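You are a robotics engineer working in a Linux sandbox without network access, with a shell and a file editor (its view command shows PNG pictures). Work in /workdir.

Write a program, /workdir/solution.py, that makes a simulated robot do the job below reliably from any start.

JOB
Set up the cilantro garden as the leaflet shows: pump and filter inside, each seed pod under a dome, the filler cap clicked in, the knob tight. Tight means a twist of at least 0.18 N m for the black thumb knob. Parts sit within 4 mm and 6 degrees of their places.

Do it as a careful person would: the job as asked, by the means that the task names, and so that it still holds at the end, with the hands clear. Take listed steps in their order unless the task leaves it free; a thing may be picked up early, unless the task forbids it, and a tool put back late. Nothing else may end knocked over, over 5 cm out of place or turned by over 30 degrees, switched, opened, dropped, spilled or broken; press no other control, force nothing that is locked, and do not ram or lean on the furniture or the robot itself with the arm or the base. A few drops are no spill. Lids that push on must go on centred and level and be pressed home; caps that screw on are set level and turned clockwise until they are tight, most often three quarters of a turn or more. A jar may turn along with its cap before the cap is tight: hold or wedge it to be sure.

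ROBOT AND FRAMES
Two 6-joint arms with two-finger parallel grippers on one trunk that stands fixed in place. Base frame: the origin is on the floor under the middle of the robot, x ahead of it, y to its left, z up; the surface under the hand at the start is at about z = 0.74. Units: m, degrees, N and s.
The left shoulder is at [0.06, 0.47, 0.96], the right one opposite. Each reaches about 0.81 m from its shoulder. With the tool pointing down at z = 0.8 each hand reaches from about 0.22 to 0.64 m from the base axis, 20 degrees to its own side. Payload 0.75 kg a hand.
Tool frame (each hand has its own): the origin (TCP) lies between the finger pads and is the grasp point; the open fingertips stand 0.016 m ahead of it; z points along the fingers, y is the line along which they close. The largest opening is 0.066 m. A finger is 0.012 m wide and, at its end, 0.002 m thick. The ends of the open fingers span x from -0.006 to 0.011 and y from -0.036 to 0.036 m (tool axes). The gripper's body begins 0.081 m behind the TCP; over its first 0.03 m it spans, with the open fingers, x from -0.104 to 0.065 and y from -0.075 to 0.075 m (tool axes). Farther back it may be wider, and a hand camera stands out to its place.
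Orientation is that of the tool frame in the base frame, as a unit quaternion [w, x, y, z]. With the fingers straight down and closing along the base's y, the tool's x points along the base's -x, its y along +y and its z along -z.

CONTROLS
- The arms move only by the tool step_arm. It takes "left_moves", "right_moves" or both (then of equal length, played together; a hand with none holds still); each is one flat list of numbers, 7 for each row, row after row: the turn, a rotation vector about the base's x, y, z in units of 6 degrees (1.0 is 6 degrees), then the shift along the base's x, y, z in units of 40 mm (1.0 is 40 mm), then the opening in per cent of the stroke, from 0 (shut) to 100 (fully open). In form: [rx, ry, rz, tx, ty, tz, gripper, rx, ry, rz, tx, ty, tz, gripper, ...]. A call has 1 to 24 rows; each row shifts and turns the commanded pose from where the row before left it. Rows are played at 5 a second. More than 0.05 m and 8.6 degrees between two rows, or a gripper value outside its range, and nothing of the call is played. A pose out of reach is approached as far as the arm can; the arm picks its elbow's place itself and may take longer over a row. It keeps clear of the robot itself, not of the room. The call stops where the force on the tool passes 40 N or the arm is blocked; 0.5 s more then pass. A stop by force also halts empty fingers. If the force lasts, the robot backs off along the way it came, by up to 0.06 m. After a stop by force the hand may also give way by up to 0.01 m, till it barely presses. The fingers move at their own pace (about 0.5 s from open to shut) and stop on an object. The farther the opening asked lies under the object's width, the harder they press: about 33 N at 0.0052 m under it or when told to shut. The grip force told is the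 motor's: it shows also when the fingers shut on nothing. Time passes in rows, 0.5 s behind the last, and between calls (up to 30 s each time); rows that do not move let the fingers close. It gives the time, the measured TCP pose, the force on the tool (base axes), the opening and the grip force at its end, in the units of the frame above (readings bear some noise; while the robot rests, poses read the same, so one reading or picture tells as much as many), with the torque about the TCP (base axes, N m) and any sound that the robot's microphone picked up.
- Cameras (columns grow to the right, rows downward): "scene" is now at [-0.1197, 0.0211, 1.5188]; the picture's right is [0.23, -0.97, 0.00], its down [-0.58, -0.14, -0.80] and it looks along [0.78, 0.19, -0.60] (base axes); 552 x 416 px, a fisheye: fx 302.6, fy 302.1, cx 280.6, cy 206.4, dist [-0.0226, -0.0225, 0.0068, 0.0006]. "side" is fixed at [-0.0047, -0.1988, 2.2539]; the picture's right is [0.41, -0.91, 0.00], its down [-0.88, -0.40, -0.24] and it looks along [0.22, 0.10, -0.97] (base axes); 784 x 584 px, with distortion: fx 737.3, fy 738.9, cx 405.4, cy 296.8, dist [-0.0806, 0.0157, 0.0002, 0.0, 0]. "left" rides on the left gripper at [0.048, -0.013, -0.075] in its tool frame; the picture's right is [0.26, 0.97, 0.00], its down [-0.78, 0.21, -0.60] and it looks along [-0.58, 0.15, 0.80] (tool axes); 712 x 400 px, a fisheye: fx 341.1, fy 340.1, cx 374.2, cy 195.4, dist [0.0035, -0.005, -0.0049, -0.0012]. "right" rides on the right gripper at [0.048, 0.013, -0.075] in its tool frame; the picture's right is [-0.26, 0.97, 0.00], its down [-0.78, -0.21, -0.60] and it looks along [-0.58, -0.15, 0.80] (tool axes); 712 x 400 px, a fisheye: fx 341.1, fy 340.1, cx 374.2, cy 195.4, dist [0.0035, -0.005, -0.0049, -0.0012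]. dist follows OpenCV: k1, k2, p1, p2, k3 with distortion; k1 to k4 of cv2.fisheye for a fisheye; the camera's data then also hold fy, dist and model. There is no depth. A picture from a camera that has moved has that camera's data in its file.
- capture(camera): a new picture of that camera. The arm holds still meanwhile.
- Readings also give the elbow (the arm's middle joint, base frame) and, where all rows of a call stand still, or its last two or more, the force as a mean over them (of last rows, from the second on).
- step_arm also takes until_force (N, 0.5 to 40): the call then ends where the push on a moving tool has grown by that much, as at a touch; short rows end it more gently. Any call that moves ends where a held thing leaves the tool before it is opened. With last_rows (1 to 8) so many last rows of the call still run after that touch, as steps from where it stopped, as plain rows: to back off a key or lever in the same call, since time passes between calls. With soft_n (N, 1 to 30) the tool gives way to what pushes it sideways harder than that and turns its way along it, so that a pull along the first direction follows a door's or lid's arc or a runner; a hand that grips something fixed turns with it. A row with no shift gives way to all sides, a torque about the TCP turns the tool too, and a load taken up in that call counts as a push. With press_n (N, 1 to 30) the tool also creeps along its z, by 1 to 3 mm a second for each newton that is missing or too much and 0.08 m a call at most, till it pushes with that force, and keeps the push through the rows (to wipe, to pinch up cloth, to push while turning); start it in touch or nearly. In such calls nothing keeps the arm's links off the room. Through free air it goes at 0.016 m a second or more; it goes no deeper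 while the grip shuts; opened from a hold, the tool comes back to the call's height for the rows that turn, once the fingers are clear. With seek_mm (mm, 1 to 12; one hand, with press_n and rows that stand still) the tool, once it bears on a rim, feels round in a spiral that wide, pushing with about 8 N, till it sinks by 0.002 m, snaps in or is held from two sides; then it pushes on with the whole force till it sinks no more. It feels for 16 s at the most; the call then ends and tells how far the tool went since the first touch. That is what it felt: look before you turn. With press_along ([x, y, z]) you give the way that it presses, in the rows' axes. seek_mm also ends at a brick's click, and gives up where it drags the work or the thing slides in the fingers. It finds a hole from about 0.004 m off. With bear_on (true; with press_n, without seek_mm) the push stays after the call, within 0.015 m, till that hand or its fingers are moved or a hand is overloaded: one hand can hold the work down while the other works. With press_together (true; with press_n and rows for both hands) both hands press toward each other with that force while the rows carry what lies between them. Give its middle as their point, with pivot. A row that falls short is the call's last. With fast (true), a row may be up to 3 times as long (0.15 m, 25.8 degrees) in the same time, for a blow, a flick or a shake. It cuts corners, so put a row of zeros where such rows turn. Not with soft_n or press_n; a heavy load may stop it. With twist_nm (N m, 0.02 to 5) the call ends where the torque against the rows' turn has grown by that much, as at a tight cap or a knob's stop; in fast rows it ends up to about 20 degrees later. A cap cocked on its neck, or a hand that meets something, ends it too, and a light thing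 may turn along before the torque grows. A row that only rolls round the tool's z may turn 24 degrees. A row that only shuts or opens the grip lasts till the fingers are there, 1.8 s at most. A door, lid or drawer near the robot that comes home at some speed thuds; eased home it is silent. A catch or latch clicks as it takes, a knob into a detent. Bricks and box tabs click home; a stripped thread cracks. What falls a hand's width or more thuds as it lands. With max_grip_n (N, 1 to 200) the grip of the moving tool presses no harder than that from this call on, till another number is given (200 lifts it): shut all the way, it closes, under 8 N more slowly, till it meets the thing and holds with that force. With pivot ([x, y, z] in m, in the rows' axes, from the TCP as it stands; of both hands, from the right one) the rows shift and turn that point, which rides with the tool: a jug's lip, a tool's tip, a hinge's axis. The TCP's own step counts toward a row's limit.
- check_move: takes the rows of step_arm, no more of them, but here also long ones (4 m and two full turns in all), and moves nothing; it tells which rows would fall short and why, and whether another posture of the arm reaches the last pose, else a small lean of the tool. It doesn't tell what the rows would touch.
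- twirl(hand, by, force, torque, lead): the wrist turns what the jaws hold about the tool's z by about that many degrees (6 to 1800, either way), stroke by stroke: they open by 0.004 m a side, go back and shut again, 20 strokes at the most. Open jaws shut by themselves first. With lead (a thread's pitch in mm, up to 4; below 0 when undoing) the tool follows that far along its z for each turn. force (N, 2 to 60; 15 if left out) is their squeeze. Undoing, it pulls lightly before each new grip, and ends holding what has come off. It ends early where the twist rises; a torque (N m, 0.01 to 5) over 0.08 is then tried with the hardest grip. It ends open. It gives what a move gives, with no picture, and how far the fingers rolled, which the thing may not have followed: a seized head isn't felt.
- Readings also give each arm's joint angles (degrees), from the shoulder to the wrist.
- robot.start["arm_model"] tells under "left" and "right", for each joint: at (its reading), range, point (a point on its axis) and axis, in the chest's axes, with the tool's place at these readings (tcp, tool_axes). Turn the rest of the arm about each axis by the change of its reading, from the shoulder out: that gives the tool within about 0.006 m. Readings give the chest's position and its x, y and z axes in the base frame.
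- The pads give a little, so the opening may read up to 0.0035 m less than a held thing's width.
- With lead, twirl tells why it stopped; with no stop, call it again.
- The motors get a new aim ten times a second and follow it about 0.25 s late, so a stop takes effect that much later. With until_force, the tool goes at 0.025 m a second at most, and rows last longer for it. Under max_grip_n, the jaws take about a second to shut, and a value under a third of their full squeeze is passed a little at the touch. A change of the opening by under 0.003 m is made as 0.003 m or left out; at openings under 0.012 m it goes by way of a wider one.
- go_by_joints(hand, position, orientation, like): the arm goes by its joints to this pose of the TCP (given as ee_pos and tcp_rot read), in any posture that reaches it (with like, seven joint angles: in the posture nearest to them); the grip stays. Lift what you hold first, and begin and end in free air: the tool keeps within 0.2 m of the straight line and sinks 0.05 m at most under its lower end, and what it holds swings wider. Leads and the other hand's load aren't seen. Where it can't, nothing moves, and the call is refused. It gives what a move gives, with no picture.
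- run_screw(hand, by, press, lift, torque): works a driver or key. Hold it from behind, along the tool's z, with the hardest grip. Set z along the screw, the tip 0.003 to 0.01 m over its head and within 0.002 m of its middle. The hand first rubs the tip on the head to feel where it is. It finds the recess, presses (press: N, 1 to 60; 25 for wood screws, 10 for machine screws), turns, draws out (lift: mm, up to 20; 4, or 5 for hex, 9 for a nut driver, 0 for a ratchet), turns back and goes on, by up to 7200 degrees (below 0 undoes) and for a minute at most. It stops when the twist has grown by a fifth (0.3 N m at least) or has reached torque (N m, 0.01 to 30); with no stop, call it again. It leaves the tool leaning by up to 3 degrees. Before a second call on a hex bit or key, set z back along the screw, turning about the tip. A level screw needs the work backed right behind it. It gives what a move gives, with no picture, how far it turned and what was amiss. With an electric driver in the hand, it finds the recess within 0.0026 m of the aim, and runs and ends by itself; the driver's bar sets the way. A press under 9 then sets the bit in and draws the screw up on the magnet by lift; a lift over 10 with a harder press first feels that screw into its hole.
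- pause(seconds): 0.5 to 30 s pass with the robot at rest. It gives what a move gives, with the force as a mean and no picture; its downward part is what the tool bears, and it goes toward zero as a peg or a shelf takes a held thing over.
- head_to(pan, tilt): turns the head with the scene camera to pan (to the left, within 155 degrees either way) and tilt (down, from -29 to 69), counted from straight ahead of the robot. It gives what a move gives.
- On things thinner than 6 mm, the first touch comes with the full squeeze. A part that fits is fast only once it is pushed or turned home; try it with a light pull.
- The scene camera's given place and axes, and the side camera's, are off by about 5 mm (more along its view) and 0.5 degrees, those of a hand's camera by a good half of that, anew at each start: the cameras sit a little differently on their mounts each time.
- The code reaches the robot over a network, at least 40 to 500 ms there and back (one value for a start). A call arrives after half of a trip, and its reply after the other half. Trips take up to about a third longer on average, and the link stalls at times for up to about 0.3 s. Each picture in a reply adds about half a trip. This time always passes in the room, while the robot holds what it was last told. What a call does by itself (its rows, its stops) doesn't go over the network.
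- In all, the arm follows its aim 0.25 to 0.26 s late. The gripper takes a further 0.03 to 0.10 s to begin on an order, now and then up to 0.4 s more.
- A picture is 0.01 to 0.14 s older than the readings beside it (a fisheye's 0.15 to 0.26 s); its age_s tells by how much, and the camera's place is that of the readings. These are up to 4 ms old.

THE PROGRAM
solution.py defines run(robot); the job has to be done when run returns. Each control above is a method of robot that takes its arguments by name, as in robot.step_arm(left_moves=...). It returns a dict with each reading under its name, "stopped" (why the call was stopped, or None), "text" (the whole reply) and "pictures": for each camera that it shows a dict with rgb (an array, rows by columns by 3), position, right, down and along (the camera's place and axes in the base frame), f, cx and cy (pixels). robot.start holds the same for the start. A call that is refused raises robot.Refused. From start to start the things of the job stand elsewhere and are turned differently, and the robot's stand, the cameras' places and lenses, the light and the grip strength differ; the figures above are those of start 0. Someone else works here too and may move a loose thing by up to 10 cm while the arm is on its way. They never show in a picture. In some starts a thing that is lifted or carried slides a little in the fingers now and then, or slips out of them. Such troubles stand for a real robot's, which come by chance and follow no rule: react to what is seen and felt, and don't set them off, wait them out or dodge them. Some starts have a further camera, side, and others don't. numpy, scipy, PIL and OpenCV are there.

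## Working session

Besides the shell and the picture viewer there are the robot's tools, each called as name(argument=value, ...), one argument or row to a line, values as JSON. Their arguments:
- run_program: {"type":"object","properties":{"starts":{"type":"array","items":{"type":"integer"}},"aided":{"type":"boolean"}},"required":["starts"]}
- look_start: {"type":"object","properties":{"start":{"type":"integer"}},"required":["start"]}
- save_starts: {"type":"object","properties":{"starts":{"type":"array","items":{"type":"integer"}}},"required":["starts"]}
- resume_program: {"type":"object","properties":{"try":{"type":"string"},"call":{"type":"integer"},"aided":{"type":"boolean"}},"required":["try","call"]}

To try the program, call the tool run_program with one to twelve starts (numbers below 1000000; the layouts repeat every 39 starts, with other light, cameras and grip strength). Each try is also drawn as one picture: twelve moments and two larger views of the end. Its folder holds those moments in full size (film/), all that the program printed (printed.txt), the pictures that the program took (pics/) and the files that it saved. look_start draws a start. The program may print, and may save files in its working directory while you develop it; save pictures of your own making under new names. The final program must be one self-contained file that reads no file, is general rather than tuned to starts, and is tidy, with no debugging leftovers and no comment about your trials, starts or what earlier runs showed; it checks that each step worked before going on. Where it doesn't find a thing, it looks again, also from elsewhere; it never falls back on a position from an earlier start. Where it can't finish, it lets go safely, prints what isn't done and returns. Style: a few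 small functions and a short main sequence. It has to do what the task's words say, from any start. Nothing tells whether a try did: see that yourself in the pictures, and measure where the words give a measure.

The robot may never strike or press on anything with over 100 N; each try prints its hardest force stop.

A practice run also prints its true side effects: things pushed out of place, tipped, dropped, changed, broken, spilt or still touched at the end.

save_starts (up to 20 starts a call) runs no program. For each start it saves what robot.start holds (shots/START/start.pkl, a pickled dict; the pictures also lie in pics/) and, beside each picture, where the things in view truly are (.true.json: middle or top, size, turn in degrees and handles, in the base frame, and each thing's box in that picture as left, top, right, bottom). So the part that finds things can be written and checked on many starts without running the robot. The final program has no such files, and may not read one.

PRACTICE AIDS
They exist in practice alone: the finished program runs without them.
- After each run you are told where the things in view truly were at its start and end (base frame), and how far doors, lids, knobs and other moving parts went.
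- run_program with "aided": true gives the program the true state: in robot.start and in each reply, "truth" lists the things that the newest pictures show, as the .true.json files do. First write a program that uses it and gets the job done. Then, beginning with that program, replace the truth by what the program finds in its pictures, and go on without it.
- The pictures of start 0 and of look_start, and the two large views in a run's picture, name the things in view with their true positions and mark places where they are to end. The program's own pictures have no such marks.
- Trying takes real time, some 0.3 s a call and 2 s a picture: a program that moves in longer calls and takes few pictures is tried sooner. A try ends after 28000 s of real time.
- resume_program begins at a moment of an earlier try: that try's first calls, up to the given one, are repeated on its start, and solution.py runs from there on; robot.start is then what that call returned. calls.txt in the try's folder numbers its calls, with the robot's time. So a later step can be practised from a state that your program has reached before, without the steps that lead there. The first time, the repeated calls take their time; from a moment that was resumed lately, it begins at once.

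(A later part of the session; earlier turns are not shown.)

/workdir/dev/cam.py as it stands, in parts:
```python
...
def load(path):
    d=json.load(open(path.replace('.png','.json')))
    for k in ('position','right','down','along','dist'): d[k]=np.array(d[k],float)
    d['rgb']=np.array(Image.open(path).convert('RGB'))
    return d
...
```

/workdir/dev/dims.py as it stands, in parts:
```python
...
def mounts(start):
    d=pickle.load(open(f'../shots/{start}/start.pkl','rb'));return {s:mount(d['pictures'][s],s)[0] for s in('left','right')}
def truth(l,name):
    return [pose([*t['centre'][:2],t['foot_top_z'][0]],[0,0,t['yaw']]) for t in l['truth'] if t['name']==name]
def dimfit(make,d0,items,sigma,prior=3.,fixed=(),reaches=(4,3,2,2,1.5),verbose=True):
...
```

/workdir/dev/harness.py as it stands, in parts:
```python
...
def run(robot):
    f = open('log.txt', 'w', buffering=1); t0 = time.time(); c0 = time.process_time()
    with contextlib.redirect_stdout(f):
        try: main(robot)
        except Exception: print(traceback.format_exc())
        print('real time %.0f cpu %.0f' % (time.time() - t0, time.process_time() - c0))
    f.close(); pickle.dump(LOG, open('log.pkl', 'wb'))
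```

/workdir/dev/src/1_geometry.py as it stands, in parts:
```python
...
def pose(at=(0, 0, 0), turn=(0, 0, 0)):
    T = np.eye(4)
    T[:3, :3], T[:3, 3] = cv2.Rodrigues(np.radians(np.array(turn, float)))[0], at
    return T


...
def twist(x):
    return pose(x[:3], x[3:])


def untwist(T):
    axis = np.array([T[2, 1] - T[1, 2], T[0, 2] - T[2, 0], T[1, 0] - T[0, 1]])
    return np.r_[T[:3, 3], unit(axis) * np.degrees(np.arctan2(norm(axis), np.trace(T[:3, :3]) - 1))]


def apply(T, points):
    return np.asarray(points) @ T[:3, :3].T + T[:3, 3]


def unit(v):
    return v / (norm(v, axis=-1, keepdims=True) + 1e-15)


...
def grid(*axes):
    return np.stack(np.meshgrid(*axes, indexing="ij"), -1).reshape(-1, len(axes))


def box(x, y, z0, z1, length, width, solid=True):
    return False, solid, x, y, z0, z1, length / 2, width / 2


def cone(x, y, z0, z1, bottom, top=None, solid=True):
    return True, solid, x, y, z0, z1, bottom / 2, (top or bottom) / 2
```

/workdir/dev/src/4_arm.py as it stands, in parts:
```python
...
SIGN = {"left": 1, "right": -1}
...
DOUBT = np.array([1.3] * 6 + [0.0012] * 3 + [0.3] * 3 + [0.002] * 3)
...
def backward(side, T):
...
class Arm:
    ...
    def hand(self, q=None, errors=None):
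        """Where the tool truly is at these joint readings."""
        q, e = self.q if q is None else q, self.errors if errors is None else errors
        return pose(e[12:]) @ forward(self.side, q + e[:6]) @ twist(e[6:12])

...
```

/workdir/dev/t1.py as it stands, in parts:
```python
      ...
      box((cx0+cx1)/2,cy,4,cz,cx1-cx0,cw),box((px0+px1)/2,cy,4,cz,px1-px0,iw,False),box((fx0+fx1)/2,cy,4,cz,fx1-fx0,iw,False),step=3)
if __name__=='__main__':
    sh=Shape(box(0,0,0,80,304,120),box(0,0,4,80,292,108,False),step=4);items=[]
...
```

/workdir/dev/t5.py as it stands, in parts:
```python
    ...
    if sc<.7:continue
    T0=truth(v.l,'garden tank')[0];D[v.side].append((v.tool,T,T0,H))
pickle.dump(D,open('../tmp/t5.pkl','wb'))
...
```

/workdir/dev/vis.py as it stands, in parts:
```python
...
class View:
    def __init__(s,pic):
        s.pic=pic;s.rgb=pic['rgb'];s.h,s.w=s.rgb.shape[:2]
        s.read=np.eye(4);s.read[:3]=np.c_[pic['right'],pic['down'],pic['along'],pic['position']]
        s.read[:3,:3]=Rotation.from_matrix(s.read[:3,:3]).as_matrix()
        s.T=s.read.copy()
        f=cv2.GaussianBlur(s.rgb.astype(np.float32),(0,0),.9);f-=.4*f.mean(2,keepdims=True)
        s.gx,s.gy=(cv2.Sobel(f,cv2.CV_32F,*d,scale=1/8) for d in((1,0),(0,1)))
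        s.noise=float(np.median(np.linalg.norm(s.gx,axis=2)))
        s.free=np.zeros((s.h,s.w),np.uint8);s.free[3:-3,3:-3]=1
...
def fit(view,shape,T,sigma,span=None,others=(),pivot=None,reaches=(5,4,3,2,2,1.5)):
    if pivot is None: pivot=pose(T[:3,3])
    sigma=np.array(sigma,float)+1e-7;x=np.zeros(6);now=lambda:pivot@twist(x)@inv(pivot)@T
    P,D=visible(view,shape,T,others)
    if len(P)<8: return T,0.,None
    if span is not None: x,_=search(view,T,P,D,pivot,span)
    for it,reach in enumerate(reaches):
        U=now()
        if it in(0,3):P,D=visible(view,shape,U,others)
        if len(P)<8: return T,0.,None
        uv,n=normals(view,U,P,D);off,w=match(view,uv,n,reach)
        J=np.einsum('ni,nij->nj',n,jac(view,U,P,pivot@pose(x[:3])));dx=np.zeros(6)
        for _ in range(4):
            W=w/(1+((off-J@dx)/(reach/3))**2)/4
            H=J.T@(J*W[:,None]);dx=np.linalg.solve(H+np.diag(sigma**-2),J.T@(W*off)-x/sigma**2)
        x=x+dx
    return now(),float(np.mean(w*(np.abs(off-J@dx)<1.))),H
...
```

View /workdir/tmp/m.png

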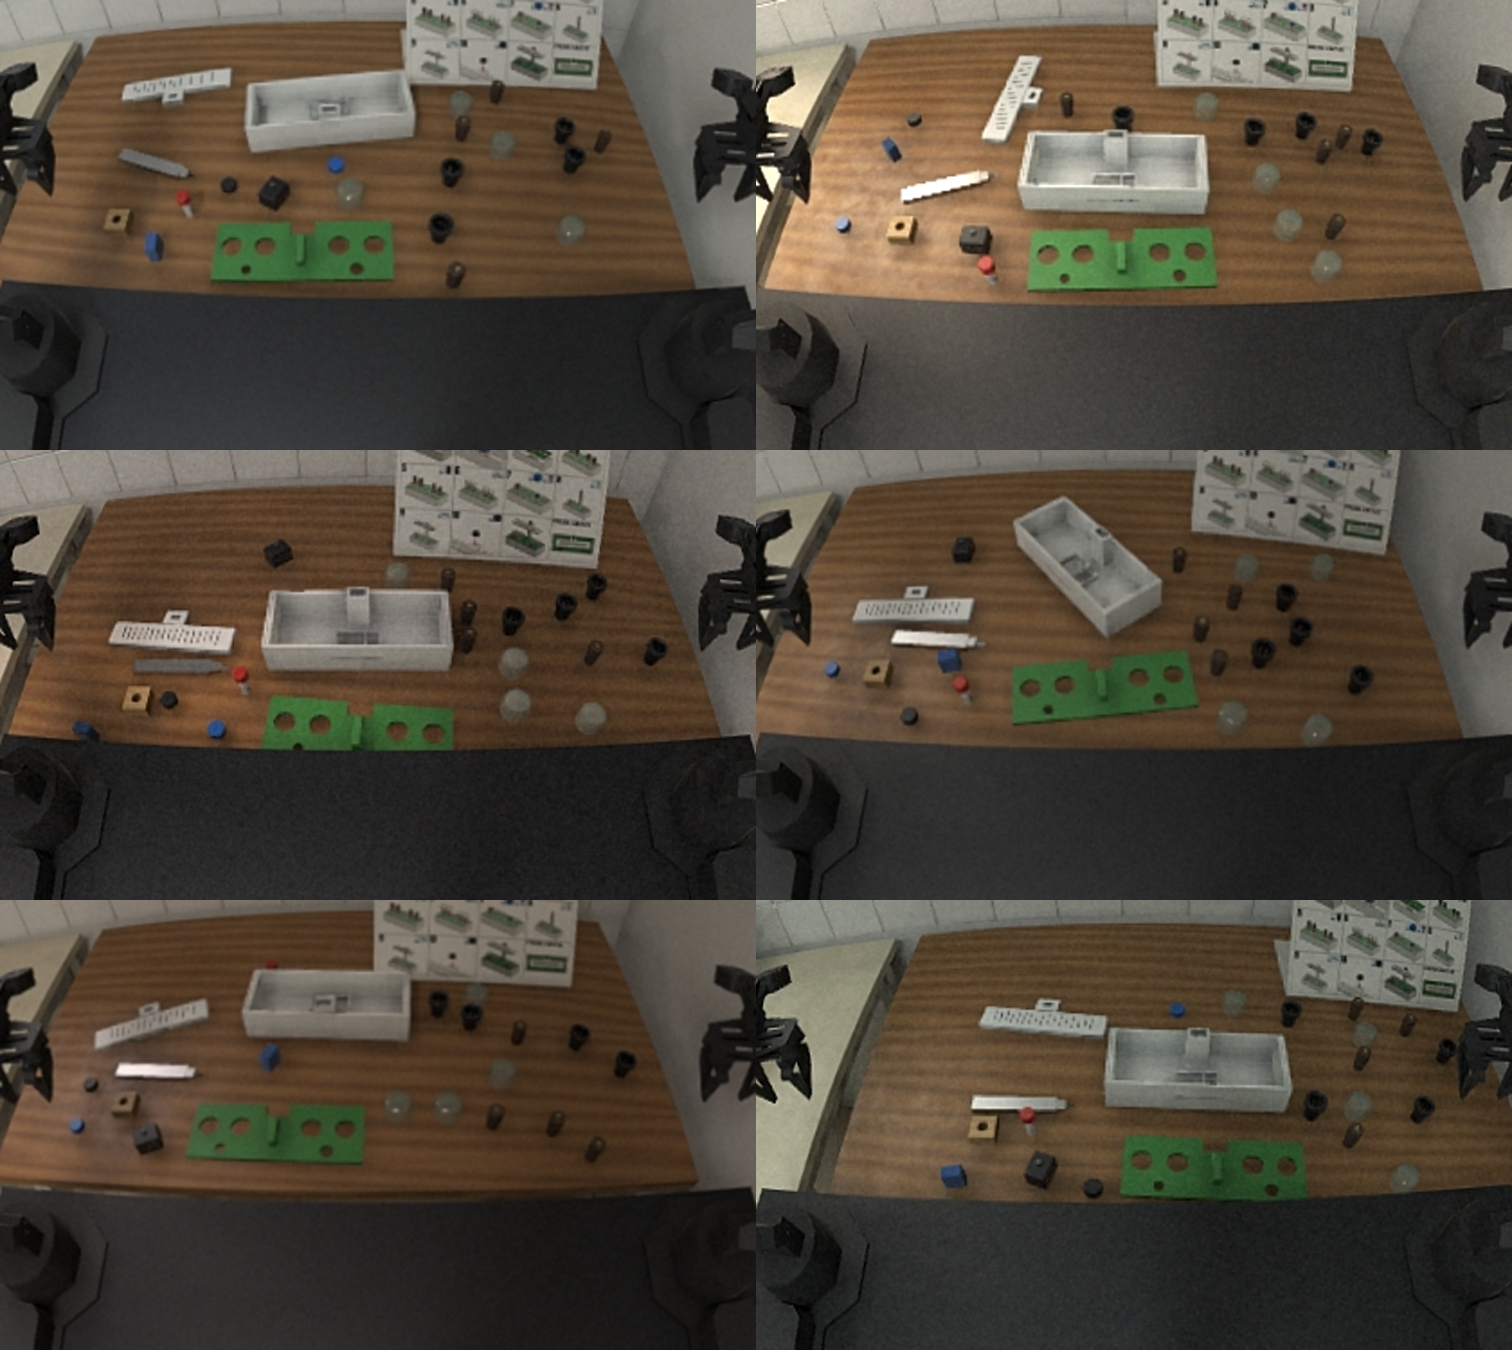

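```bash
cd /workdir/dev/src; cat >> 1_geometry.py <<'E'
class Shape:
    """A solid made of boxes and cones that are added or cut away in turn."""

    def __init__(self, *pieces, step=2.0, smooth=False):
        self.pieces, self.step, self.smooth = pieces, step, smooth
        points, ways = np.hstack([self.creases(*piece) for piece in pieces])
        across = np.where(np.abs(ways[:, 2:]) > 0.5, [1.0, 0, 0], [0, 0, 1.0])[:, None]
        turns = (np.arange(8)[:, None] + 0.5) * np.pi / 4
        around = across * np.cos(turns) + np.cross(ways[:, None], across) * np.sin(turns)
        inside = self.distance((points[:, None] + 0.3 * around) / 1000) < 0
        keep = (inside.sum(1) > 0) & (inside.sum(1) < (5 if smooth else 4))
        self.points, self.ways = points[keep] / 1000, ways[keep]
        self.outward = -unit((around * inside[..., None]).sum(1))[keep]
        self.low, self.high = self.points.min(0), self.points.max(0)
        self.middle = (self.low + self.high) / 2
        cells = grid(*(np.linspace(a, b, int((b - a) / 0.0018) + 2) for a, b in zip(self.low, self.high)))
        self.skin = cells[np.abs(self.distance(cells) + 0.0006) < 0.0011]

    def creases(self, is_round, _, x, y, z0, z1, a, b):
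        """Points on the edges of one piece, and the ways those edges run."""
        edges = []
        for z, r in ((z0, a), (z1, b)) if is_round else ():
            t = np.linspace(0, 2 * np.pi, int(2 * np.pi * r / self.step) + 8, endpoint=False)
            edges.append([np.c_[x + r * np.cos(t), y + r * np.sin(t), z + 0 * t], np.c_[-np.sin(t), np.cos(t), 0 * t]])
        half = np.array([a, b, (z1 - z0) / 2])
        for axis in () if is_round else range(3):
            count = max(1, int(2 * half[axis] / self.step))
            spots = np.roll(grid((2 * np.arange(count) + 1) / count - 1, (-1, 1), (-1, 1)), axis, 1)
            edges.append([[x, y, (z0 + z1) / 2] + half * spots, 0 * spots + np.eye(3)[axis]])
        return np.hstack(edges)

    def distance(self, points):
        X, Y, Z = np.moveaxis(np.asarray(points, np.float32) * 1000, -1, 0)
        out = np.full(X.shape, 1e4, np.float32)
        for is_round, solid, x, y, z0, z1, a, b in self.pieces:
            if is_round:
                d = np.sqrt((X - x) ** 2 + (Y - y) ** 2) - (a + (b - a) * np.clip((Z - z0) / (z1 - z0), 0, 1))
            else:
                d = np.maximum(np.abs(X - x) - a, np.abs(Y - y) - b)
            d = np.maximum(d, np.maximum(z0 - Z, Z - z1) - 0.001)
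            out = np.minimum(out, d) if solid else np.maximum(out, -d)
        return out / 1000

    def blocks(self, points, ways):
        steps = np.geomspace(0.0008, min(0.16, norm(self.high - self.low)), 56)[:, None]
        return (self.distance(points[:, None] + ways[:, None] * steps) < -1e-4).any(1)

    def outline(self, eye):
        """The edges and the cones' flanks that an eye sees: points, and the ways they run."""
        edges = [[self.points, self.ways, self.outward]]
        for is_round, solid, x, y, z0, z1, a, b in self.pieces:
            e = eye * 1000 - [x, y, z0]
            cos = (a + (b - a) / (z1 - z0) * e[2]) / np.hypot(e[0], e[1])
            for sign in (-1, 1) if is_round and solid and abs(cos) < 1 else ():
                t = np.arctan2(e[1], e[0]) + sign * np.arccos(cos)
                out, count = np.array([np.cos(t), np.sin(t), 0]), max(1, int((z1 - z0) / self.step))
                flank = (b - a) * out + [0, 0, z1 - z0]
                spots = ([x, y, z0] + a * out + flank * (np.arange(count)[:, None] + 0.5) / count) / 1000
                edges.append([spots, 0 * spots + unit(flank), 0 * spots + out])
        points, ways, outward = np.hstack(edges)
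        hidden = self.blocks(points + outward * 1e-4, unit(eye - points))
        if self.smooth:
            hidden |= self.blocks(points + outward * 1e-4, unit(points - eye))
        return points[~hidden], ways[~hidden]


E
cat > 3_vision.py <<'E'
# ---------------------------------------------------------------- pictures

class View:
    """One fisheye picture, the pose of its camera and the mask of what is not covered."""

    def __init__(self, picture):
        self.lens, self.rgb = picture, picture["rgb"]
        self.pose = np.eye(4)
        self.pose[:3] = np.c_[picture["right"], picture["down"], picture["along"], picture["position"]]
        self.pose = twist(untwist(self.pose))
        self.height, self.width = self.rgb.shape[:2]
        self.soft = cv2.GaussianBlur(self.rgb.astype(np.float32), (0, 0), 0.9)
        vivid = self.soft - 0.4 * self.soft.mean(2, keepdims=True)
        self.slopes = [cv2.Sobel(vivid, cv2.CV_32F, *way, scale=1 / 8) for way in ((1, 0), (0, 1))]
        self.grain = float(np.median(norm(self.slopes[0][::3, ::3], axis=2)))
        self.free = np.zeros((self.height, self.width), np.uint8)
        cv2.circle(self.free, (int(picture["cx"]), int(picture["cy"])), int(1.04 * picture["f"]), 1, -1)
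        self.free[:3] = self.free[-3:] = self.free[:, :3] = self.free[:, -3:] = 0
        self.edge_maps = None

    def warp(self, angle):
        return np.polyval([*self.lens["dist"][::-1], 1], np.minimum(angle ** 2, 1.7))

    def project(self, points):
        x, y, z = np.moveaxis(apply(inv(self.pose), points), -1, 0)
        radius = np.hypot(x, y) + 1e-12
        angle = np.arctan2(radius, z)
        scale, lens = angle * self.warp(angle) / radius, self.lens
        return np.stack([lens["cx"] + lens["f"] * x * scale, lens["cy"] + lens["fy"] * y * scale], -1)

    def ground(self, pixels, z):
        """Where the rays of these pixels meet the height z."""
        flat = (np.asarray(pixels, float) - [self.lens["cx"], self.lens["cy"]]) / [self.lens["f"], self.lens["fy"]]
        angle = radius = norm(flat, axis=-1, keepdims=True)
        for _ in range(6):
            angle = radius / self.warp(angle)
        rays = np.concatenate([unit(flat) * np.sin(angle), np.cos(angle)], -1) @ self.pose[:3, :3].T
        return self.pose[:3, 3] + rays * (z - self.pose[2, 3]) / np.minimum(rays[..., 2:], -0.01)

    def sample(self, image, pixels):
        flat = np.asarray(pixels, np.float32).reshape(-1, 2)
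        rows = np.resize(flat, (len(flat) // 512 + 1, 512, 2))
        values = cv2.remap(image, rows, None, cv2.INTER_LINEAR).reshape(-1, *image.shape[2:])
        return values[:len(flat)].reshape(np.shape(pixels)[:-1] + image.shape[2:])

    def cover(self, corners):
        """Masks out the convex body with these corners."""
        share = np.linspace(0, 1, 7 if len(corners) < 20 else 1)[:, None, None, None]
        points = corners if len(share) == 1 else corners[:, None] * share + corners * (1 - share)
        hull = cv2.convexHull(np.clip(self.project(points.reshape(-1, 3)), -2000, 2000).astype(np.int32))
        cv2.fillConvexPoly(self.free, hull, 0)
        cv2.polylines(self.free, [hull], True, 0, 7)

    def contrast(self, gx, gy, a, b):
        """How plainly (0 to 1) an edge with the normal (a, b) shows in these slopes."""
        across, along = gx * a + gy * b, gy * a - gx * b
        g = np.sqrt(np.einsum("...i,...i", across, across)) - np.sqrt(np.einsum("...i,...i", along, along))
        return np.maximum(g, 0) / (np.abs(g) + 4 * self.grain)

    def normals(self, points, ways):
        pixels = self.project(points)
        way = unit(self.project(points + ways * 1e-4) - pixels)
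        return pixels, np.c_[-way[:, 1], way[:, 0]]

    def rates(self, points, frame):
        """The shift in pixels of the points for each unit of a twist in this frame."""
        axes = frame[:3, :3].T
        moves = np.concatenate([axes + 0 * points[:, None],
                                np.cross(np.radians(axes), (points - frame[:3, 3])[:, None]) * 1000], 1)
        shifts = self.project(points[:, None] + moves * 1e-5) - self.project(points)[:, None]
        return np.swapaxes(shifts, 1, 2) * ([1e5] * 3 + [1e2] * 3)

    def nearest_edges(self, pixels, normals, reach):
        """How far along each normal the picture has an edge, and how plain that is."""
        steps = np.arange(-reach - 0.5, reach + 0.6, 0.5)
        line = pixels[:, None] + normals[:, None] * steps[:, None]
        g = self.contrast(*(self.sample(s, line) for s in self.slopes), *normals.T[..., None, None])
        peaks = g[:, 1:-1] * (g[:, 1:-1] >= g[:, :-2]) * (g[:, 1:-1] > g[:, 2:])
        i, k = np.arange(len(g)), np.argmax(peaks * np.exp(-(steps[1:-1] / reach) ** 2), 1)
        a, b, c = g[i, k], g[i, k + 1], g[i, k + 2]
        offsets = steps[k + 1] + 0.25 * np.clip((a - c) / (a - 2 * b + c - 1e-6), -1, 1)
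        return offsets, np.clip(2 * peaks[i, k] - 0.4, 0, 1)

    def search(self, points, ways, frame, span, fine=2.0):
        """The twist within span that lays these edges best on the picture's."""
        if self.edge_maps is None:
            turns = np.arange(8, dtype=np.float32) * np.pi / 8
            self.edge_maps = np.array([np.where(self.free, cv2.GaussianBlur(self.contrast(
                *self.slopes, np.cos(t), np.sin(t)), (0, 0), 0.8), 0.15) for t in turns], np.float32)
        some = np.linspace(0, len(points) - 1, min(200, len(points))).astype(int)
        (pixels, normals), rates = self.normals(points[some], ways[some]), self.rates(points[some], frame)
        counts = np.ceil(np.array(span) * np.sqrt((rates ** 2).sum(1).mean(0)) / fine).astype(int)
        twists = grid(*(np.linspace(-a, a, 2 * n + 1) for a, n in zip(span, counts)))
        kinds, scores = np.round(np.arctan2(normals[:, 1], normals[:, 0]) * 8 / np.pi).astype(int) % 8, []
        for batch in np.array_split(twists, len(twists) // 2000 + 1):
            u, v = (np.clip(batch @ rates[:, k].T + pixels[:, k] + 0.5, 0, size - 1).astype(int)
                    for k, size in enumerate((self.width, self.height)))
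            scores.append(self.edge_maps[kinds, v, u].mean(1))
        return twists[np.argmax(np.concatenate(scores))]

    def edges(self, shape, T, hidden=None):
        """The edges of a shape at T that should show, in the base frame."""
        points, ways = shape.outline(apply(inv(T), self.pose[:3, 3]))
        points, ways = apply(T, points), ways @ T[:3, :3].T
        shown = self.sample(self.free, self.project(points)) > 0
        if hidden:
            shown[shown] = ~hidden(points[shown], self.pose[:3, 3])
        return points[shown], ways[shown]

    def fit(self, shape, T, doubt, span=None, hidden=None, frame=None, reaches=(4, 3, 2, 2, 1.5)):
        """Moves a shape onto its edges in the picture, by a twist in frame that stays near doubt.

        Gives the pose, the share of its edges that were found and the information matrix."""
        frame = pose(T[:3, 3]) if frame is None else frame
        prior, x = (np.array(doubt) + 1e-7) ** -2, np.zeros(6)
        for k, reach in enumerate(((None,) if span else ()) + reaches):
            move = frame @ twist(x) @ inv(frame)
            if k in (0, 1 if span else 0, 3):
                points, ways = self.edges(shape, move @ T, hidden)
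                points, ways = apply(inv(move), points), ways @ move[:3, :3]
            if len(points) < 12:
                return T, 0.0, np.zeros((6, 6))
            if reach is None:
                x = self.search(points, ways, frame, span)
                continue
            pixels, normals = self.normals(apply(move, points), ways @ move[:3, :3].T)
            offsets, plain = self.nearest_edges(pixels, normals, reach)
            J, step = np.einsum("ni,nij->nj", normals, self.rates(apply(move, points), frame @ pose(x[:3]))), np.zeros(6)
            for _ in range(4):
                weighted = J.T * plain / (4 + ((offsets - J @ step) * 6 / reach) ** 2)
                step = np.linalg.solve(weighted @ J + np.diag(prior), weighted @ offsets - prior * x)
            x = x + step
        return frame @ twist(x) @ inv(frame) @ T, np.mean(plain * (np.abs(offsets - J @ step) < 1)), weighted @ J


FINGER_EDGE = np.array([[14.8, 17.8, -19], [8.4, 0.15, 16.5], [-1.7, -0.15, 15.5], [-16.3, 4.1, -25.1]]) / 1000
FINGER = np.array([[8.4, 0, 16.5], [-1.7, 0, 15.5], [8.4, 2, 16.5], [-1.7, 2, 15.5],
                   [20, 33, -48], [20, 5, -38], [-25, 6.5, -50], [-25, 30, -50]]) / 1000
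KNUCKLE = np.array([[x, y, z] for y in (6, 33) for x, z in (
    (19, -39), (27, -42), (31, -47), (30, -55), (20, -60), (24, -80), (-25, -80), (-25, -50))]) / 1000


def both_fingers(points, gap):
    return [(points + [0, gap / 2, 0]) * [1, sign, 1] for sign in (-1, 1)]


class FingerEdges:
    def __init__(self, gap):
        corners = np.array(both_fingers(FINGER_EDGE, gap))
        sides = np.diff(corners, axis=1)[:, :, None]
        self.points = (corners[:, :-1, None] + sides * np.linspace(0.1, 0.9, 16)[:, None]).reshape(-1, 3)
        self.ways = np.repeat(unit(sides), 16, 2).reshape(-1, 3)

    def outline(self, _):
        return self.points, self.ways


def nominal_mount(side):
    s = SIGN[side]
    return twist(untwist(np.array([[0.2563 * s, -0.7756, -0.5769, 0.0483], [0.9666, 0.2059 * s, 0.1526 * s, -0.0128 * s],
                                   [0, -0.5967, 0.8025, -0.0745], [0, 0, 0, 1]])))


def true_mount(picture, side, gap):
    """The hand camera's pose in the frame of the fingers, from where they show in its picture."""
    view = View(picture)
    view.pose = nominal_mount(side)
    fingers, _, _ = view.fit(FingerEdges(gap), np.eye(4), [0.004] * 3 + [0.3] * 3, [0.009] * 3 + [0] * 3,
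                             frame=pose(view.pose[:3, 3]), reaches=(3, 2, 2, 1.5))
    return inv(fingers) @ view.pose


E
cat > 2_parts.py <<'E'
# ---------------------------------------------------------------- the parts

def tank(): return Shape(box(0, 0, 0, 68, 304, 119.6), box(0, 0, 62, 68, 293, 108.8, False), box(0, 0, 13, 62, 281, 108.8, False),
             box(0, 43, 13, 80, 38, 23), box(0, 44.1, 15, 80, 27, 14.7, False), box(0, -15, 13, 24, 76, 42),
             box(-12, -15, 13, 24, 45, 35, False), box(24, -15, 13, 24, 21, 35, False), step=4)
def deck(L=291,W=107,t=6,hx=12,hy=50,hcy=0,hz=30,nx=40,ny=31,a=60,b=113,hole=35,cy=0,gx=-90,gy=-35,gd=15,fx=90,fy=-35,fd=22):
    return Shape(box(0,0,0,t,L,W),box(0,hcy,t,hz,hx,hy),box(0,ny+20,0,t,nx,40,False),*(cone(x,cy,0,t,hole,solid=False) for x in(-b,-a,a,b)),cone(gx,gy,0,t,gd,solid=False),cone(fx,fy,0,t,fd,solid=False),step=3)
def basket(d0=24,d1=33,z=35,h=44,D=41,inner=29): return Shape(cone(0,0,0,z,d0,d1),cone(0,0,z,h,D),cone(0,0,4,h,20,inner,False))
def pod(d0=21,d1=26,h=47): return Shape(cone(0,0,0,h,d0,d1))
def dome(D=49,D1=48,D2=44,D3=34,D4=16,h=38): return Shape(cone(0,0,0,20,D,D1),cone(0,0,20,29,D1,D2),cone(0,0,29,35,D2,D3),cone(0,0,35,h,D3,D4),smooth=True)
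def pump(L=44,W=34,z=35,h=44,d=9,x=0): return Shape(box(0,0,0,z,L,W),cone(x,0,z,h,d))
def filter_(L=20,W=34,h=38): return Shape(box(0,0,0,h,L,W))
def cap(d=20,z=8,D=27,h=18): return Shape(cone(0,0,0,z,d),cone(0,0,z,h,D))
def gauge(d=13,z=45,D=21,h=58): return Shape(cone(0,0,0,z,d),cone(0,0,z,h,D))
def knob(d=24,z=4,D=28,h=16): return Shape(cone(0,0,0,z,d),cone(0,0,z,h,D))
def post(W=26,t=14,L=180,tw=16,tt=10,tl=14,d=6,sl=12): return Shape(box(0,0,0,L,W,t),box(0,0,L,L+tl,tw,tt),cone(0,0,L+tl,L+tl+sl,d),step=3)
def lamp(L=230,W=45,h=14,cy=-35,cw=36,cd=13,cz=14,hx=17,hy=11): return Shape(box(0,cy,0,h,L,W),box(0,(cd+cy)/2,0,cz,cw,cd-cy),box(0,0,0,cz,hx,hy,False),step=3)
def block(L=40,W=40,h=22,d=15): return Shape(box(0,0,0,h,L,W),cone(0,0,3,h,d,solid=False))


E
cd /workdir/dev; cat > lib.py <<'E'
import glob,pickle,sys,time
exec(''.join(open(f).read() for f in sorted(glob.glob('/workdir/dev/src/[1-4]_*.py'))))
from plot import grid as sheet, panel
np.set_printoptions(precision=4, suppress=True, linewidth=170)
def bright(im,g=.75,top=230): return np.clip(255*(im/top)**g,0,255).astype(np.uint8)
def draw(view,items,scale=2,crop=None,hidden=None):
    im=cv2.resize(bright(view.rgb),None,fx=scale,fy=scale,interpolation=cv2.INTER_CUBIC);pts=[]
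    for k,(shape,T) in enumerate(items):
        P,D=view.edges(shape,T,hidden);uv=(view.project(P)+.5)*scale-.5;pts.append(uv)
        for u in uv: cv2.circle(im,tuple(np.round(u*16).astype(int)),12,[(255,0,255),(0,255,255),(255,255,0),(0,255,0)][k%4],-1,cv2.LINE_AA,4)
    if crop:
        c=np.vstack(pts);c=(c.min(0)+c.max(0))/2 if len(c) else np.array([356,200])*scale
        im=cv2.getRectSubPix(im,crop,tuple(float(v) for v in np.round(c)))
    return im
def label(im,t): cv2.putText(im,str(t),(4,14),0,.45,(255,255,255),3);cv2.putText(im,str(t),(4,14),0,.45,(200,0,0),1);return im
def show(ims,n): sheet(ims,n,'/workdir/tmp/m.png')
NAMES={'garden tank':'tank','green deck':'deck','water pump':'pump','blue filter':'filter','net basket':'basket','cilantro seed pod':'pod','clear dome':'dome'}
def truths(l): return [(NAMES[t['name']],pose([*t['centre'][:2],t['foot_top_z'][0]],[0,0,t['yaw']])) for t in l['truth']]
class Fake:
    def __init__(s,start): s.start=start
E
cat > /tmp/a.py <<'E'
import sys; sys.path.insert(0,'/workdir/dev')
from lib import *
L=pickle.load(open('../runs/012_start5/log.pkl','rb'))
ims=[label(cv2.resize(bright(l['pic']['rgb'][::-1,::-1]),None,fx=.55,fy=.55,interpolation=cv2.INTER_AREA),i) for i,l in enumerate(L) if l['tag']=='survey']
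show(ims,4)
t=time.time();S=[f() for f in(tank,deck,basket,pod,dome,pump,filter_,cap,gauge,knob,post,lamp,block)];print(time.time()-t,[(len(s.points),len(s.skin)) for s in S])
for l in L[:2]: print(untwist(inv(nominal_mount(l['side']))@true_mount(l['pic'],l['side'],.066)))
E
. ~/.env; python /tmp/a.py
```

```text
0.10105323791503906 [(947, 79790), (1096, 21317), (242, 3384), (88, 1656), (559, 5096), (246, 3232), (184, 2578), (139, 1292), (108, 1148), (147, 1236), (334, 5332), (456, 9928), (235, 3584)]
[ 0.0014 -0.001   0.      0.0209  0.0744 -0.1505]
[ 0.0013  0.0008 -0.0023 -0.0053 -0.0265  0.2359]
```

View /workdir/tmp/m.png

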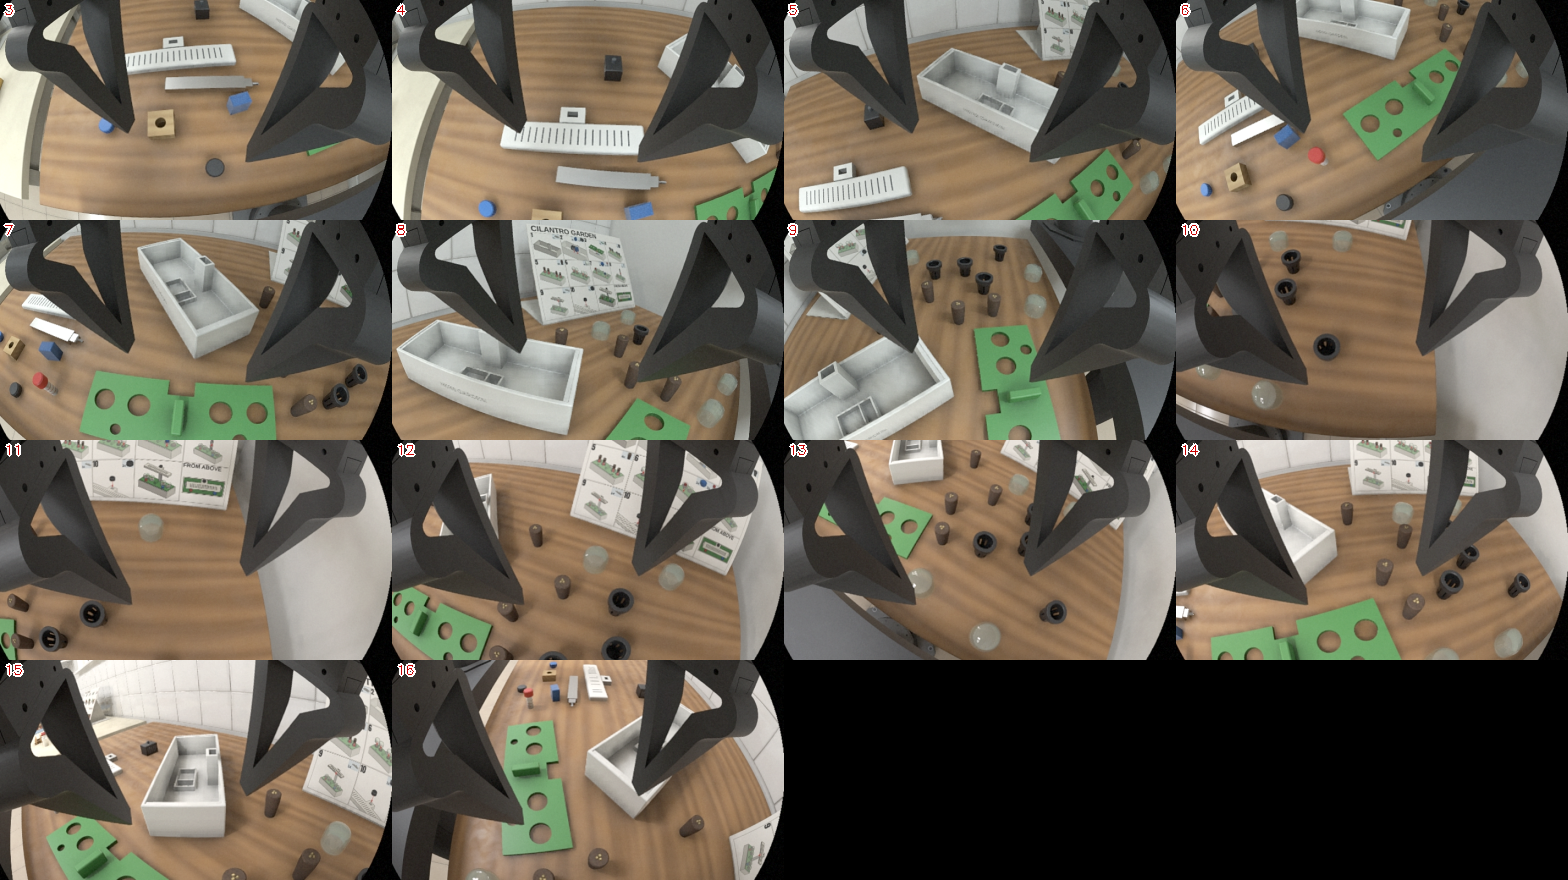

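```bash
cd /workdir/dev; cat > calib.py <<'E'
from lib import *
from scipy.optimize import least_squares
import inspect
SH={'tank':tank(),'deck':deck(),'basket':basket(),'pod':pod(),'dome':dome(),'pump':pump(),'filter':filter_()}
def mkview(l,arm,M):
    v=View(l['pic']);v.l=l;v.side=l['side']
    v.q=backward(v.side,v.pose@inv(nominal_mount(v.side)));v.arm=arm;v.M=M;v.pose=M
    for P in both_fingers(FINGER,l['gap'])+both_fingers(KNUCKLE,l['gap']): v.cover(P)
    v.pose=arm.hand(v.q)@M;return v
class A(Arm):
    def __init__(s,side): s.side=side;s.errors=np.zeros(15)
def hider(items):
    def hidden(P,eye):
        h=np.zeros(len(P),bool);d=unit(eye-P)
        t=(.83-P[:,2])/d[:,2];h|=((P+d*t[:,None])[:,0]<.183)&(eye[2]>.83)
        for s,T in items:
            c=apply(T,s.middle);r=norm(s.high-s.low)/2;al=((c-P)*d).sum(1);near=(norm(np.cross(c-P,d),axis=1)<r)&(al>-r)
            if near.any():
                Q=P[near,None]+d[near,None]*np.maximum(al[near,None]+np.linspace(-r,r,60),.002)[...,None];h[near]|=(s.distance(apply(inv(T),Q))<.001).any(1)
        return h
    return hidden
def load(run,start,use=('tank','deck','basket','pod','pump','filter'),shapes=SH):
    L=[l for l in pickle.load(open(glob.glob(f'../runs/{run}_start{start}/log.pkl')[0],'rb')) if 'pic' in l and l['side']!='scene']
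    st={l['side']:l['pic'] for l in L if l['tag']=='start'} or pickle.load(open(f'../shots/{start}/start.pkl','rb'))['pictures']
    out=[]
    for side in SIGN:
        arm=A(side);M=true_mount(st[side],side,.066);V=[mkview(l,arm,M) for l in L if l['side']==side and l['tag'] not in('start','grip')]
        for v in V:
            v.items=[(n,T) for n,T in truths(v.l)];v.hid=[hider([(shapes[m],U) for m,U in v.items if U is not T]) for n,T in v.items]
        for it in range(3):
            obs=[]
            for v in V:
                v.pose=arm.hand(v.q)@M;E=[v.edges(shapes[n],T,h) for (n,T),h in zip(v.items,v.hid) if n in use]
                P,D=np.hstack([np.array(e) for e in E])
                if len(P)<60: continue
                if it==0:
                    for sp,f in((7,3),(1.5,1.5)):
                        x=v.search(P,D,v.pose,[0,0,0,sp,sp,sp],f);v.pose=v.pose@inv(twist(x))
                v.fits=[]
                for (n,T),h in zip(v.items,v.hid):
                    if n not in use: continue
                    U,sc,H=v.fit(shapes[n],T,[.006]*3+([2]*3 if n in('tank','deck') else [.5,.5,1]),[.008,.008,0,0,0,0] if it==0 else None,h)
                    if sc>.45:
                        C=inv(H+np.diag([1e3]*3+[1e-3]*3))+np.diag(np.array([.0005]*3+[.2,.2,.4])**2);obs.append((v.q,inv(v.pose@inv(M))@U,T,np.linalg.cholesky(inv(C)).T,n))
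            def res(e):
                r=[]
                for q,S,T,Lm,n in obs:
                    U=arm.hand(q,e*DOUBT)@S;r.append(Lm@np.r_[(U-T)[:3,3],untwist(U@inv(T))[3:]])
                return np.r_[np.ravel(r),e]
            s=least_squares(res,arm.errors/DOUBT,loss='soft_l1',diff_step=None,max_nfev=8);arm.errors=s.x*DOUBT
        print(run,start,side,len(obs),'rms',np.sqrt(np.mean(res(s.x)**2)).round(2),(arm.errors*([1]*6+[1e3]*3+[1]*3+[1e3]*3)).round(1))
        for v in V:v.pose=arm.hand(v.q)@M
        out+=V
    return out
SETS=[('006',0),('007',9),('010',4),('012',2),('012',5),('012',6),('012',7),('012',47),('012',48)]
if __name__=='__main__':
    R={}
    for k in SETS[int(sys.argv[1])::2]:
        V=load(*k);pickle.dump([(v.l,v.pose,v.M,v.free) for v in V],open(f'../tmp/cal_{k[1]}.pkl','wb'))
def views(start):
    out=[]
    for l,T,M,free in pickle.load(open(f'../tmp/cal_{start}.pkl','rb')):
        v=View(l['pic']);v.l=l;v.pose=T;v.M=M;v.free=free;v.items=truths(l);out.append(v)
    return out
E
. ~/.env; time (python calib.py 0 & python calib.py 1; wait)
```

```text
007 9 left 118 rms 0.65 [-0.6  0.2 -0.1  2.  -0.7  0.3 -0.1  0.  -0.8 -0.3  0.1  0.  -1.5 -1.  -0.2]
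007 9 right 81 rms 0.72 [ 0.2 -0.2  0.2 -0.8 -1.1 -1.1  0.7  0.4 -0.2 -0.  -0.2 -0.  -3.4  0.1 -0.4]
012 2 left 38 rms 0.97 [-0.4 -0.3  0.2  0.9 -1.3  0.4  0.4  0.9  0.1 -0.   0.2  0.  -2.5 -0.3 -0.7]
012 2 right 47 rms 0.75 [ 0.8  0.7 -0.4 -2.4  0.8  1.   0.3  1.7 -0.   0.4  0.1  0.   3.7  0.2  3. ]
012 6 left 35 rms 0.96 [ 0.5 -0.2 -0.6 -1.6  1.8  1.2 -0.4  0.6  0.5  0.1  0.3  0.   2.2  1.5 -2.4]
012 6 right 49 rms 0.77 [ 0.3 -0.3  0.1 -0.5  1.6 -1.9 -0.5  0.5 -0.9  0.3  0.  -0.1  3.9 -0.1 -1.9]
012 47 left 44 rms 0.78 [-0.4 -0.   0.1  1.2 -1.8  2.1  0.2  0.2  0.2  0.   0.   0.1 -6.3 -0.4 -0. ]
012 47 right 40 rms 0.68 [-0.2 -0.2  0.1  0.5  1.2 -2.7 -1.   0.4  0.1 -0.   0.1 -0.1  2.1 -0.7 -0.1]
006 0 left 118 rms 1.0 [-0.6  0.2 -0.2  1.7 -2.2 -1.2  0.  -0.3  0.3 -0.2  0.  -0.  -8.5 -0.1  0. ]
006 0 right 69 rms 0.8 [-0.1  0.1 -0.5  0.2  0.1 -1.4  0.  -1.7 -0.  -0.1 -0.5 -0.1 -4.9  1.3 -0.7]
010 4 left 40 rms 0.82 [-0.5  0.2  0.3  1.8  0.8 -2.8  0.3 -0.2 -0.7 -0.2 -0.2 -0.1  4.5 -1.4  1.1]
010 4 right 46 rms 0.73 [ 0.9  0.5 -0.5 -3.2  0.3  2.4  0.1  1.2  0.6 -0.1  0.1  0.1  0.5  1.4  1.4]
012 5 left 43 rms 0.97 [-0.  -0.3  0.4  0.1 -2.4  0.3 -0.3 -0.1 -0.3 -0.3  0.2  0.  -7.9 -0.1 -0. ]
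012 5 right 49 rms 0.99 [ 1.2  0.1  0.4 -3.  -1.5  2.  -1.1 -0.8 -0.7  0.1 -0.   0.1 -4.1  1.2  0.7]
012 7 left 30 rms 0.78 [ 1.  -0.4 -0.2 -3.5  1.4  1.4  0.6  1.   0.  -0.1 -0.1  0.1  2.8  3.4 -0.8]
012 7 right 41 rms 0.94 [ 0.4 -0.3  0.9 -1.  -0.7  0.9 -0.4 -0.6 -1.2  0.  -0.   0.   0.7  1.6  0.9]
012 48 left 35 rms 0.63 [-0.5  0.2 -0.   2.1 -0.9  0.5 -0.2 -0.3 -0.  -0.1  0.   0.  -3.1 -1.   0.6]
012 48 right 47 rms 0.62 [ 0.2 -0.1 -0.1 -0.8 -0.9 -1.2  0.2  1.3 -0.   0.1 -0.1 -0.  -2.8 -0.7 -1.3]
real	0m53.439s
user	1m38.812s
sys	0m2.736s
```

```bash
cd /workdir/dev; cat > /tmp/a.py <<'E'
import sys; sys.path.insert(0,'/workdir/dev')
from calib import *
def rect(v,T,z,x0,x1,y0,y1,res=.25,tick=10):
    X,Y=np.meshgrid(np.arange(x0,x1,res),np.arange(y1,y0,-res));im=bright(v.sample(v.rgb,v.project(apply(T,np.stack([X/1e3,Y/1e3,0*X+z/1e3],-1)))))
    for x in range(x0,x1+1,tick):
        for y in range(y0,y1+1,tick):cv2.circle(im,(int((x-x0)/res),int((y1-y)/res)),1+(x%50==0 and y%50==0),(255,0,255),-1)
    return im
V=views(0);V5=views(5)
def get(v,n): return [T for m,T in v.items if m==n][0]
r=[v for v in V if v.l['tag']=='deck']
ims=[rect(r[1],get(r[1],'deck'),6,-150,150,-60,60,.2),np.hstack([rect(v,get(v,'deck'),30,-50,50,-50,50,.2) for v in (r[0],r[1],V5[4])])]
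cv2.imwrite('../tmp/m.png',np.vstack(ims)[...,::-1])
E
. ~/.env; python /tmp/a.py
```

```text
(no output)
```

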